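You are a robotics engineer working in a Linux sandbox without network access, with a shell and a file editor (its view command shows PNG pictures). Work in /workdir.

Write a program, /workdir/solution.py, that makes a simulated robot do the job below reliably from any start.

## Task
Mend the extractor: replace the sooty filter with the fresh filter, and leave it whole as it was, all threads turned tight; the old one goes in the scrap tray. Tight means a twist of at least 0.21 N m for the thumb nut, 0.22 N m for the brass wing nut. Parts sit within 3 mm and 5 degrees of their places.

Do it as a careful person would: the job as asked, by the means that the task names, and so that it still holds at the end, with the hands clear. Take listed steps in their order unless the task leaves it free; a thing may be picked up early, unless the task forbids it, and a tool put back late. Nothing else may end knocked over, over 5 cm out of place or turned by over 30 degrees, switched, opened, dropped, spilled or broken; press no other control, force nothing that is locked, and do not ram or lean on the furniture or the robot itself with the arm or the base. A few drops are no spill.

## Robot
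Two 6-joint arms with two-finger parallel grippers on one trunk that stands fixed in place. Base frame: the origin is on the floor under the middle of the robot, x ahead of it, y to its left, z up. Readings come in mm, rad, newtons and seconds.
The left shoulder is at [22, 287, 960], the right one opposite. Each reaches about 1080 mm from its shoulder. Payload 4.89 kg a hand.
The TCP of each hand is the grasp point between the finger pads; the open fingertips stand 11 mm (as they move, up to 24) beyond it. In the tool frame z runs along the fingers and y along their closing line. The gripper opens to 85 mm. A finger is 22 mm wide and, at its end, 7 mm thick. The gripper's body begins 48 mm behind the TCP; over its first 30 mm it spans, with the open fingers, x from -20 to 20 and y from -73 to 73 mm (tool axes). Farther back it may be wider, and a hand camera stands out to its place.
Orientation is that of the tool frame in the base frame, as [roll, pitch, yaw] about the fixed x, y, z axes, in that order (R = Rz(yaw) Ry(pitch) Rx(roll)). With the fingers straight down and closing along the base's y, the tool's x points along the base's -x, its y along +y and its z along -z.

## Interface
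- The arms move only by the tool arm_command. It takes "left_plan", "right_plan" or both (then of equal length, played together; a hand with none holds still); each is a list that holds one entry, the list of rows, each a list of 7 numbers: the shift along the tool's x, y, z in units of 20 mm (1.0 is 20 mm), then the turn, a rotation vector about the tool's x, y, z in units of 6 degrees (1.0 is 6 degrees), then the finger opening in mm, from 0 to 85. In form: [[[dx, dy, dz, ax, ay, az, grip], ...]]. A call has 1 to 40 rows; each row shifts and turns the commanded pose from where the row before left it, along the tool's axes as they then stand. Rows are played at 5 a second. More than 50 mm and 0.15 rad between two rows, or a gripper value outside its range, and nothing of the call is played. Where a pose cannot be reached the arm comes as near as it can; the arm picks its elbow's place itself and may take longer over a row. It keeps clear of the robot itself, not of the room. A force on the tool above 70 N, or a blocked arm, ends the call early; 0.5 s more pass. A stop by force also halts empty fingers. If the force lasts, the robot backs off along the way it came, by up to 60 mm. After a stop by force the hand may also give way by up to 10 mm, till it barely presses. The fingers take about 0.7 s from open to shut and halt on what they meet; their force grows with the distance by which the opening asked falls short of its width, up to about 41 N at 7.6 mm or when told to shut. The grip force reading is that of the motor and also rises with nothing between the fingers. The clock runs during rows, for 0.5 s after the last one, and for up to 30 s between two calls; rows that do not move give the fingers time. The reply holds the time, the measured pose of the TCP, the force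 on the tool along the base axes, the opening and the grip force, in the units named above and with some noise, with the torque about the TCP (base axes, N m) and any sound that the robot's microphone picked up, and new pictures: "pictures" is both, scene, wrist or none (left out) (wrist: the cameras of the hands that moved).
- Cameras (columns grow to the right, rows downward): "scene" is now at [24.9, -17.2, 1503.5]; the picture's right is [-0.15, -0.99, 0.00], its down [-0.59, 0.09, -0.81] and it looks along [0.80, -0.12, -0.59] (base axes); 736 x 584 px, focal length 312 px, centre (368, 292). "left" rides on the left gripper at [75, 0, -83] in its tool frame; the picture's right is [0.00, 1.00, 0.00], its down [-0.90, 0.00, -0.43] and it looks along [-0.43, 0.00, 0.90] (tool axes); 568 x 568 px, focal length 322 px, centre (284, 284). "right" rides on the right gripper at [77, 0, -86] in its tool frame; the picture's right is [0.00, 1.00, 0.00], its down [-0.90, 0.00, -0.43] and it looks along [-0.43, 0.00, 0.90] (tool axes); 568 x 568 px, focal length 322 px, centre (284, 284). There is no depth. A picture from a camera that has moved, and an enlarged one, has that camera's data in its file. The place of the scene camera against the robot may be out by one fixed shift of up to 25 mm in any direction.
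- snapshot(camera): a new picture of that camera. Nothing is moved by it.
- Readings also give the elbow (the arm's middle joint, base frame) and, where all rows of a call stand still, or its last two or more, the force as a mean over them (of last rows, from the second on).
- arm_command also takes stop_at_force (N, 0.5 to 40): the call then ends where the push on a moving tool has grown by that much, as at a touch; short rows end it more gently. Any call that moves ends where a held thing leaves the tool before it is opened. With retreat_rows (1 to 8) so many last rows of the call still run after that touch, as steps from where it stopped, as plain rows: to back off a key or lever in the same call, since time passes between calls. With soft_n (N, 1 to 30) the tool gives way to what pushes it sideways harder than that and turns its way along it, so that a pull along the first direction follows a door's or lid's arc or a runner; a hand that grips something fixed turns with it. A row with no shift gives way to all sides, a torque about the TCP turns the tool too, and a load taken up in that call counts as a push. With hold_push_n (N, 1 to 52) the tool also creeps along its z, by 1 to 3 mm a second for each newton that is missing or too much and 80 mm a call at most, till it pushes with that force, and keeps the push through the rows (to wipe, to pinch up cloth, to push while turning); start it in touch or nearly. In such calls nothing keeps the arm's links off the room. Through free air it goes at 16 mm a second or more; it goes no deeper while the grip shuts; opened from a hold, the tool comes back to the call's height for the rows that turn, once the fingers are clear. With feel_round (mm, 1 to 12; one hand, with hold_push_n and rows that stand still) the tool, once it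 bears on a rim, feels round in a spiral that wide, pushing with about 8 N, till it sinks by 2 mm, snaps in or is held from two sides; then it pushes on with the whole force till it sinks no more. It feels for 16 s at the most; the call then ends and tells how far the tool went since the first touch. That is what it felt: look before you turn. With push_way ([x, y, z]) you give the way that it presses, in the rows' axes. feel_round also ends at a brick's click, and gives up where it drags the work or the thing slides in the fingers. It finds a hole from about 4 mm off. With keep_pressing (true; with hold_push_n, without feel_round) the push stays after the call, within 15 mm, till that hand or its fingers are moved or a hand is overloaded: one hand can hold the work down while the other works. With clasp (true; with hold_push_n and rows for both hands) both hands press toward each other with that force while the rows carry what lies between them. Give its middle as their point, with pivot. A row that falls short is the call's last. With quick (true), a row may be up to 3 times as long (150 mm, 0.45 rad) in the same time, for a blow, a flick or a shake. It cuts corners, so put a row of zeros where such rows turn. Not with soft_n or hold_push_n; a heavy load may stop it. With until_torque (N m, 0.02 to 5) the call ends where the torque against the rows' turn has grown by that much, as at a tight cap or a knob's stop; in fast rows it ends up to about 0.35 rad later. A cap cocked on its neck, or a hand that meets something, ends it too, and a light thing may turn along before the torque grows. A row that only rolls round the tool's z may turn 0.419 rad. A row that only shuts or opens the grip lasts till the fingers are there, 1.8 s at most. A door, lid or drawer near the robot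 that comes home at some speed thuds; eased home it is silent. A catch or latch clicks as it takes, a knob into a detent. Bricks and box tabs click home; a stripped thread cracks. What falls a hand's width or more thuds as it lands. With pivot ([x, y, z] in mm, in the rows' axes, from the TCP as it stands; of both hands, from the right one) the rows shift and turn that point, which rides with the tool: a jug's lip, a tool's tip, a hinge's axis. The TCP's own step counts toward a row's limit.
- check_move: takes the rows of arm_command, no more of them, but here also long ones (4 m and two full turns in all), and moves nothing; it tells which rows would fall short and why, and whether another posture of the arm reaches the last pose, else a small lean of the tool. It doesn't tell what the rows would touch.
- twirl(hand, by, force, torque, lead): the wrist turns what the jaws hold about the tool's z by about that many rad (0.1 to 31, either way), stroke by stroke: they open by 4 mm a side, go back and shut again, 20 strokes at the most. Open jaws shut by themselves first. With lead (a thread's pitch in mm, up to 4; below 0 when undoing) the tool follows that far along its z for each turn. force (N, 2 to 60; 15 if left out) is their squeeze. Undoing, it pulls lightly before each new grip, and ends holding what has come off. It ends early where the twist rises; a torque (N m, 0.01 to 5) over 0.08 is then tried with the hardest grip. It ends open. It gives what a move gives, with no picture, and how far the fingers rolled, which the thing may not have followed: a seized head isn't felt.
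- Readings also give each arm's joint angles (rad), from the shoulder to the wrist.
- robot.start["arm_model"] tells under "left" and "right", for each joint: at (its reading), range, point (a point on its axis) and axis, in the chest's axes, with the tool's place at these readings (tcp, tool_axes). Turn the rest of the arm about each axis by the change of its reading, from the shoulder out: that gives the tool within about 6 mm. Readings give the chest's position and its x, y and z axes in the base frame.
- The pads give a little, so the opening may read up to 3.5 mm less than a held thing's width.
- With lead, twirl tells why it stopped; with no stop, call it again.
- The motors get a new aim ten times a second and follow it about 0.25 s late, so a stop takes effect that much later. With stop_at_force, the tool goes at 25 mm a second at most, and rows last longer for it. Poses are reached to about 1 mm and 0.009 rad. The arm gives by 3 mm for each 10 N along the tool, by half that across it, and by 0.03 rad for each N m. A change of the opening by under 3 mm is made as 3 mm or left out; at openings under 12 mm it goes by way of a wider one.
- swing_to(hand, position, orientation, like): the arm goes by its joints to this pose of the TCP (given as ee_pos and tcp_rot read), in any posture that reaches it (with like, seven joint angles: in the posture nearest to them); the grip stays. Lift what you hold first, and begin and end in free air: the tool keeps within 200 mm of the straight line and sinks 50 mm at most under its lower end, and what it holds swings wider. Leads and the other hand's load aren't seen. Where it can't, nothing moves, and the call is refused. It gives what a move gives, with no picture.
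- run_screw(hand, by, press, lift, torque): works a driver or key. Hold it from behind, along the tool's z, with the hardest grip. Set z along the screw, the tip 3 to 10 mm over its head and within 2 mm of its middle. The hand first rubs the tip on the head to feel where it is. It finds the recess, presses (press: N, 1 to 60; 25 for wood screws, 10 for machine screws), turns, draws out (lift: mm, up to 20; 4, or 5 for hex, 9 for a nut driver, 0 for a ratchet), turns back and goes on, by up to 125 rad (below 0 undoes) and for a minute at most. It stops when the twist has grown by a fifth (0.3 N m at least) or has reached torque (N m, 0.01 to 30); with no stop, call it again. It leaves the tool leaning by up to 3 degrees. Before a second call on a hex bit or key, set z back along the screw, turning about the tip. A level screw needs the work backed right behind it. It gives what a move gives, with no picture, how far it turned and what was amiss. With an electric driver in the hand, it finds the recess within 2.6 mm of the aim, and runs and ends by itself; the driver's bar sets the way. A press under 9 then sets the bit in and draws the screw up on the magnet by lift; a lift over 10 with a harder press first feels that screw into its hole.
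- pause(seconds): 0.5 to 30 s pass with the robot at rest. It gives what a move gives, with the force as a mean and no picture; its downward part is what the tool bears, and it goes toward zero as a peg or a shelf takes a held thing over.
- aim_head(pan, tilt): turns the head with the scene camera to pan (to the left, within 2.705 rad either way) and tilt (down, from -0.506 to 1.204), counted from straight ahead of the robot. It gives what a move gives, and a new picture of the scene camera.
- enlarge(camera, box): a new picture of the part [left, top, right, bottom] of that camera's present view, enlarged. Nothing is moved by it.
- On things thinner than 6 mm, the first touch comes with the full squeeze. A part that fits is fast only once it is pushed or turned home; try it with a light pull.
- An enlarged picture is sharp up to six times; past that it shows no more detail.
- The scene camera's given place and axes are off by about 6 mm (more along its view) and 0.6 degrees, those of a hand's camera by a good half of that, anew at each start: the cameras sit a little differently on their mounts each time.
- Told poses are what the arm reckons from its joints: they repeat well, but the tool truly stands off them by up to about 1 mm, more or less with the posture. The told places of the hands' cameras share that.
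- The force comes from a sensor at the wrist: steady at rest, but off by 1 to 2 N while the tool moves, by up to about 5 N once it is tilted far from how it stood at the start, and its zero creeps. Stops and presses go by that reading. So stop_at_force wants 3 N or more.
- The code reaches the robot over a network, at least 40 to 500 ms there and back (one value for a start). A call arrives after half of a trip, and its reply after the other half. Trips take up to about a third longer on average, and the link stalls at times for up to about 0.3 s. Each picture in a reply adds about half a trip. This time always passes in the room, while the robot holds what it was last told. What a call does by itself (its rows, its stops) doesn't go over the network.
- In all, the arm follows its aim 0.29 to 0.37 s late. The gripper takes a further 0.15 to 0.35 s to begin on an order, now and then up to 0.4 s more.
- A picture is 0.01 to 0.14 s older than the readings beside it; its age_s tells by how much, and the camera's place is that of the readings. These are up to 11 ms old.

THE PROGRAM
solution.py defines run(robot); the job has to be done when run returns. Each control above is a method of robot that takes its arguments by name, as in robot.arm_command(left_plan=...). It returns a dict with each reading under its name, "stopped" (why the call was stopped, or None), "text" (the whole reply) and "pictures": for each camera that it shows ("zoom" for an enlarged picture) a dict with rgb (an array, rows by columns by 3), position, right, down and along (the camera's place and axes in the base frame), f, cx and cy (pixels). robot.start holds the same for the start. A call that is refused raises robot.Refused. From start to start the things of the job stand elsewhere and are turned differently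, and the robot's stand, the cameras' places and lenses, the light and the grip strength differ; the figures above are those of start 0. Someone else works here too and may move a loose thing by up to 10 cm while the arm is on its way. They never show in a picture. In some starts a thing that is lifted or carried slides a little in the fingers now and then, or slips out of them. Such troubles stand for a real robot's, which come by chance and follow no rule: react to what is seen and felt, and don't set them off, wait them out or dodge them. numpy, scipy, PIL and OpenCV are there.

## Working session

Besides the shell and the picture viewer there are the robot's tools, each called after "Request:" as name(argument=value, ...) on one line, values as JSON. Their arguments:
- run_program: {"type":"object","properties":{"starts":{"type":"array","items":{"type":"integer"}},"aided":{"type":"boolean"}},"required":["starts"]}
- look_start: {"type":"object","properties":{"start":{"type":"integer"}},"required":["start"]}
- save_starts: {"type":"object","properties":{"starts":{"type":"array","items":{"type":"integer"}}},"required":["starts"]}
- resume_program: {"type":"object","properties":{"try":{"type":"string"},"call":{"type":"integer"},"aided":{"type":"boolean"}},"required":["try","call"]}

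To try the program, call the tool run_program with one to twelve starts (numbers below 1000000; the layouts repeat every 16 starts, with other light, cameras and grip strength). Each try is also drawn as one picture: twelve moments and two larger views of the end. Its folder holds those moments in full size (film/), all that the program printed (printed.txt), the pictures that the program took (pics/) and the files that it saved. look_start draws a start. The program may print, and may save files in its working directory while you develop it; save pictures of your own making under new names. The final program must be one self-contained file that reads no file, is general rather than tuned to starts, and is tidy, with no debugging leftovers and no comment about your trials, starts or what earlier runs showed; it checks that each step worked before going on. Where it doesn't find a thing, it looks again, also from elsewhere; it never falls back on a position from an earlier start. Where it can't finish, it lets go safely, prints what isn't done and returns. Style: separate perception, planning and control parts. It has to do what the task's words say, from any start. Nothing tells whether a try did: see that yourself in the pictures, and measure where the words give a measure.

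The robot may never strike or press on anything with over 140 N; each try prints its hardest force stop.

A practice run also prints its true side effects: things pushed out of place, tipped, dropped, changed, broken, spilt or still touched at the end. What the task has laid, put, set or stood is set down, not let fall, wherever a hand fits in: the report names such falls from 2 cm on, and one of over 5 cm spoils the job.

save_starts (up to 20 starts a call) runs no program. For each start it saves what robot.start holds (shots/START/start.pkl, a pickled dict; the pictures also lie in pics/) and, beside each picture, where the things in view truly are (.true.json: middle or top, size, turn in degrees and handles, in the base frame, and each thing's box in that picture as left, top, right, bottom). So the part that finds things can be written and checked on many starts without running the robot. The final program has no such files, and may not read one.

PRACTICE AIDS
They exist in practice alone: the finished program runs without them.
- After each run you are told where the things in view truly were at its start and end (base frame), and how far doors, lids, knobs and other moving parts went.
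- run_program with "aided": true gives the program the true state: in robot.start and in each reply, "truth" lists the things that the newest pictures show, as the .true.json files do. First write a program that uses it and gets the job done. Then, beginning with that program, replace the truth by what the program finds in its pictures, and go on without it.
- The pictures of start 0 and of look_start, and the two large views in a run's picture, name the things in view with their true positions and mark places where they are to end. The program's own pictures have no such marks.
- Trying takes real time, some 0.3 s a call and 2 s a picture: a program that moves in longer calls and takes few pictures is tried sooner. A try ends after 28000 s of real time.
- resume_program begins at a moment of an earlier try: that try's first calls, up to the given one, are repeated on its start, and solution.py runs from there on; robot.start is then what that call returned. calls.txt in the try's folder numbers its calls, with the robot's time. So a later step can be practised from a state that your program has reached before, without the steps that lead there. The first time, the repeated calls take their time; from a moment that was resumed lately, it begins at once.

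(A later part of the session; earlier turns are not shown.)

View /workdir/runs/056_start533/film.png

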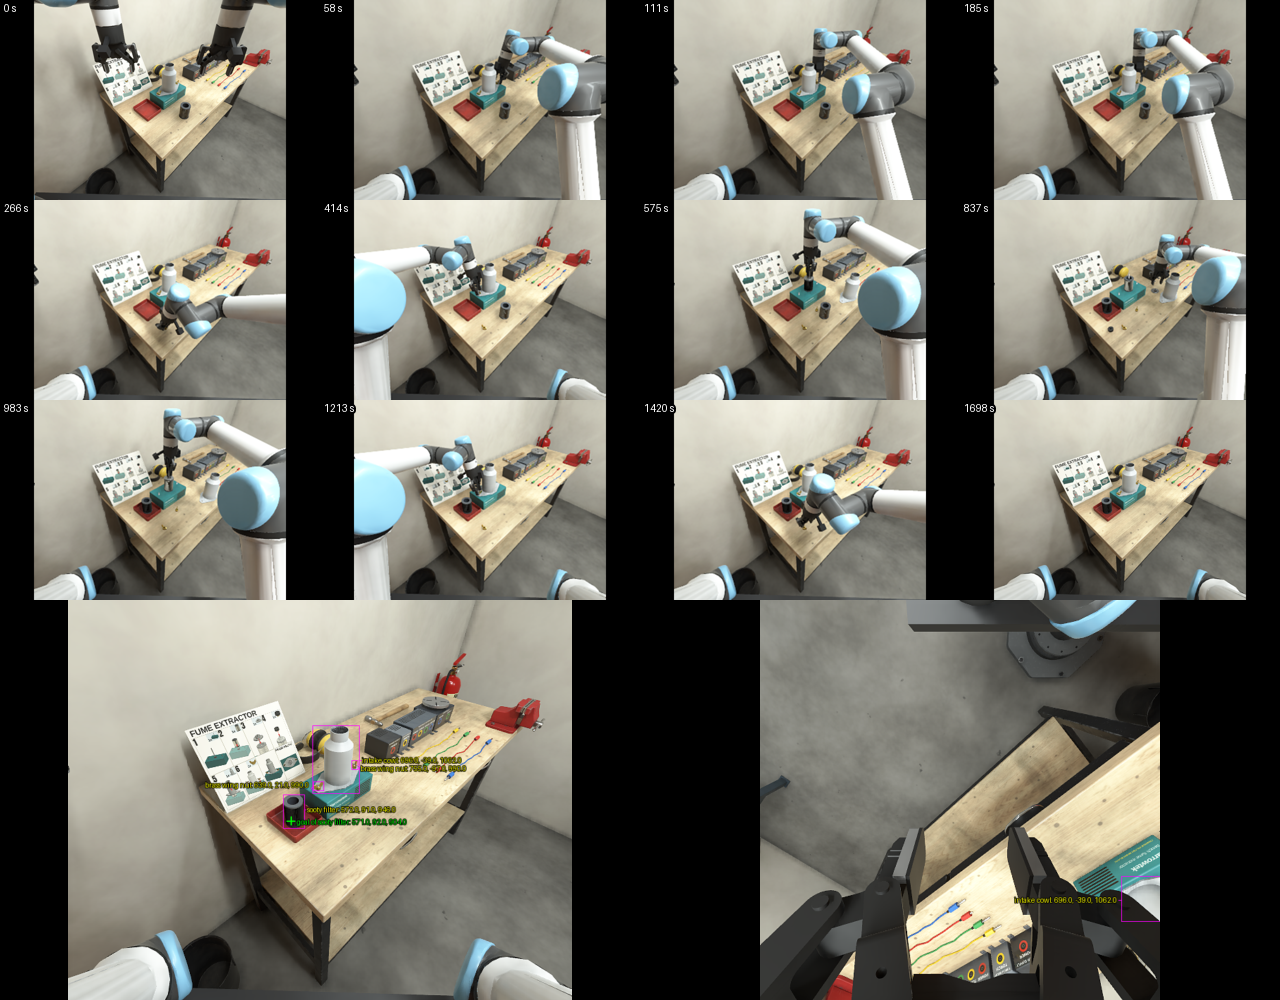

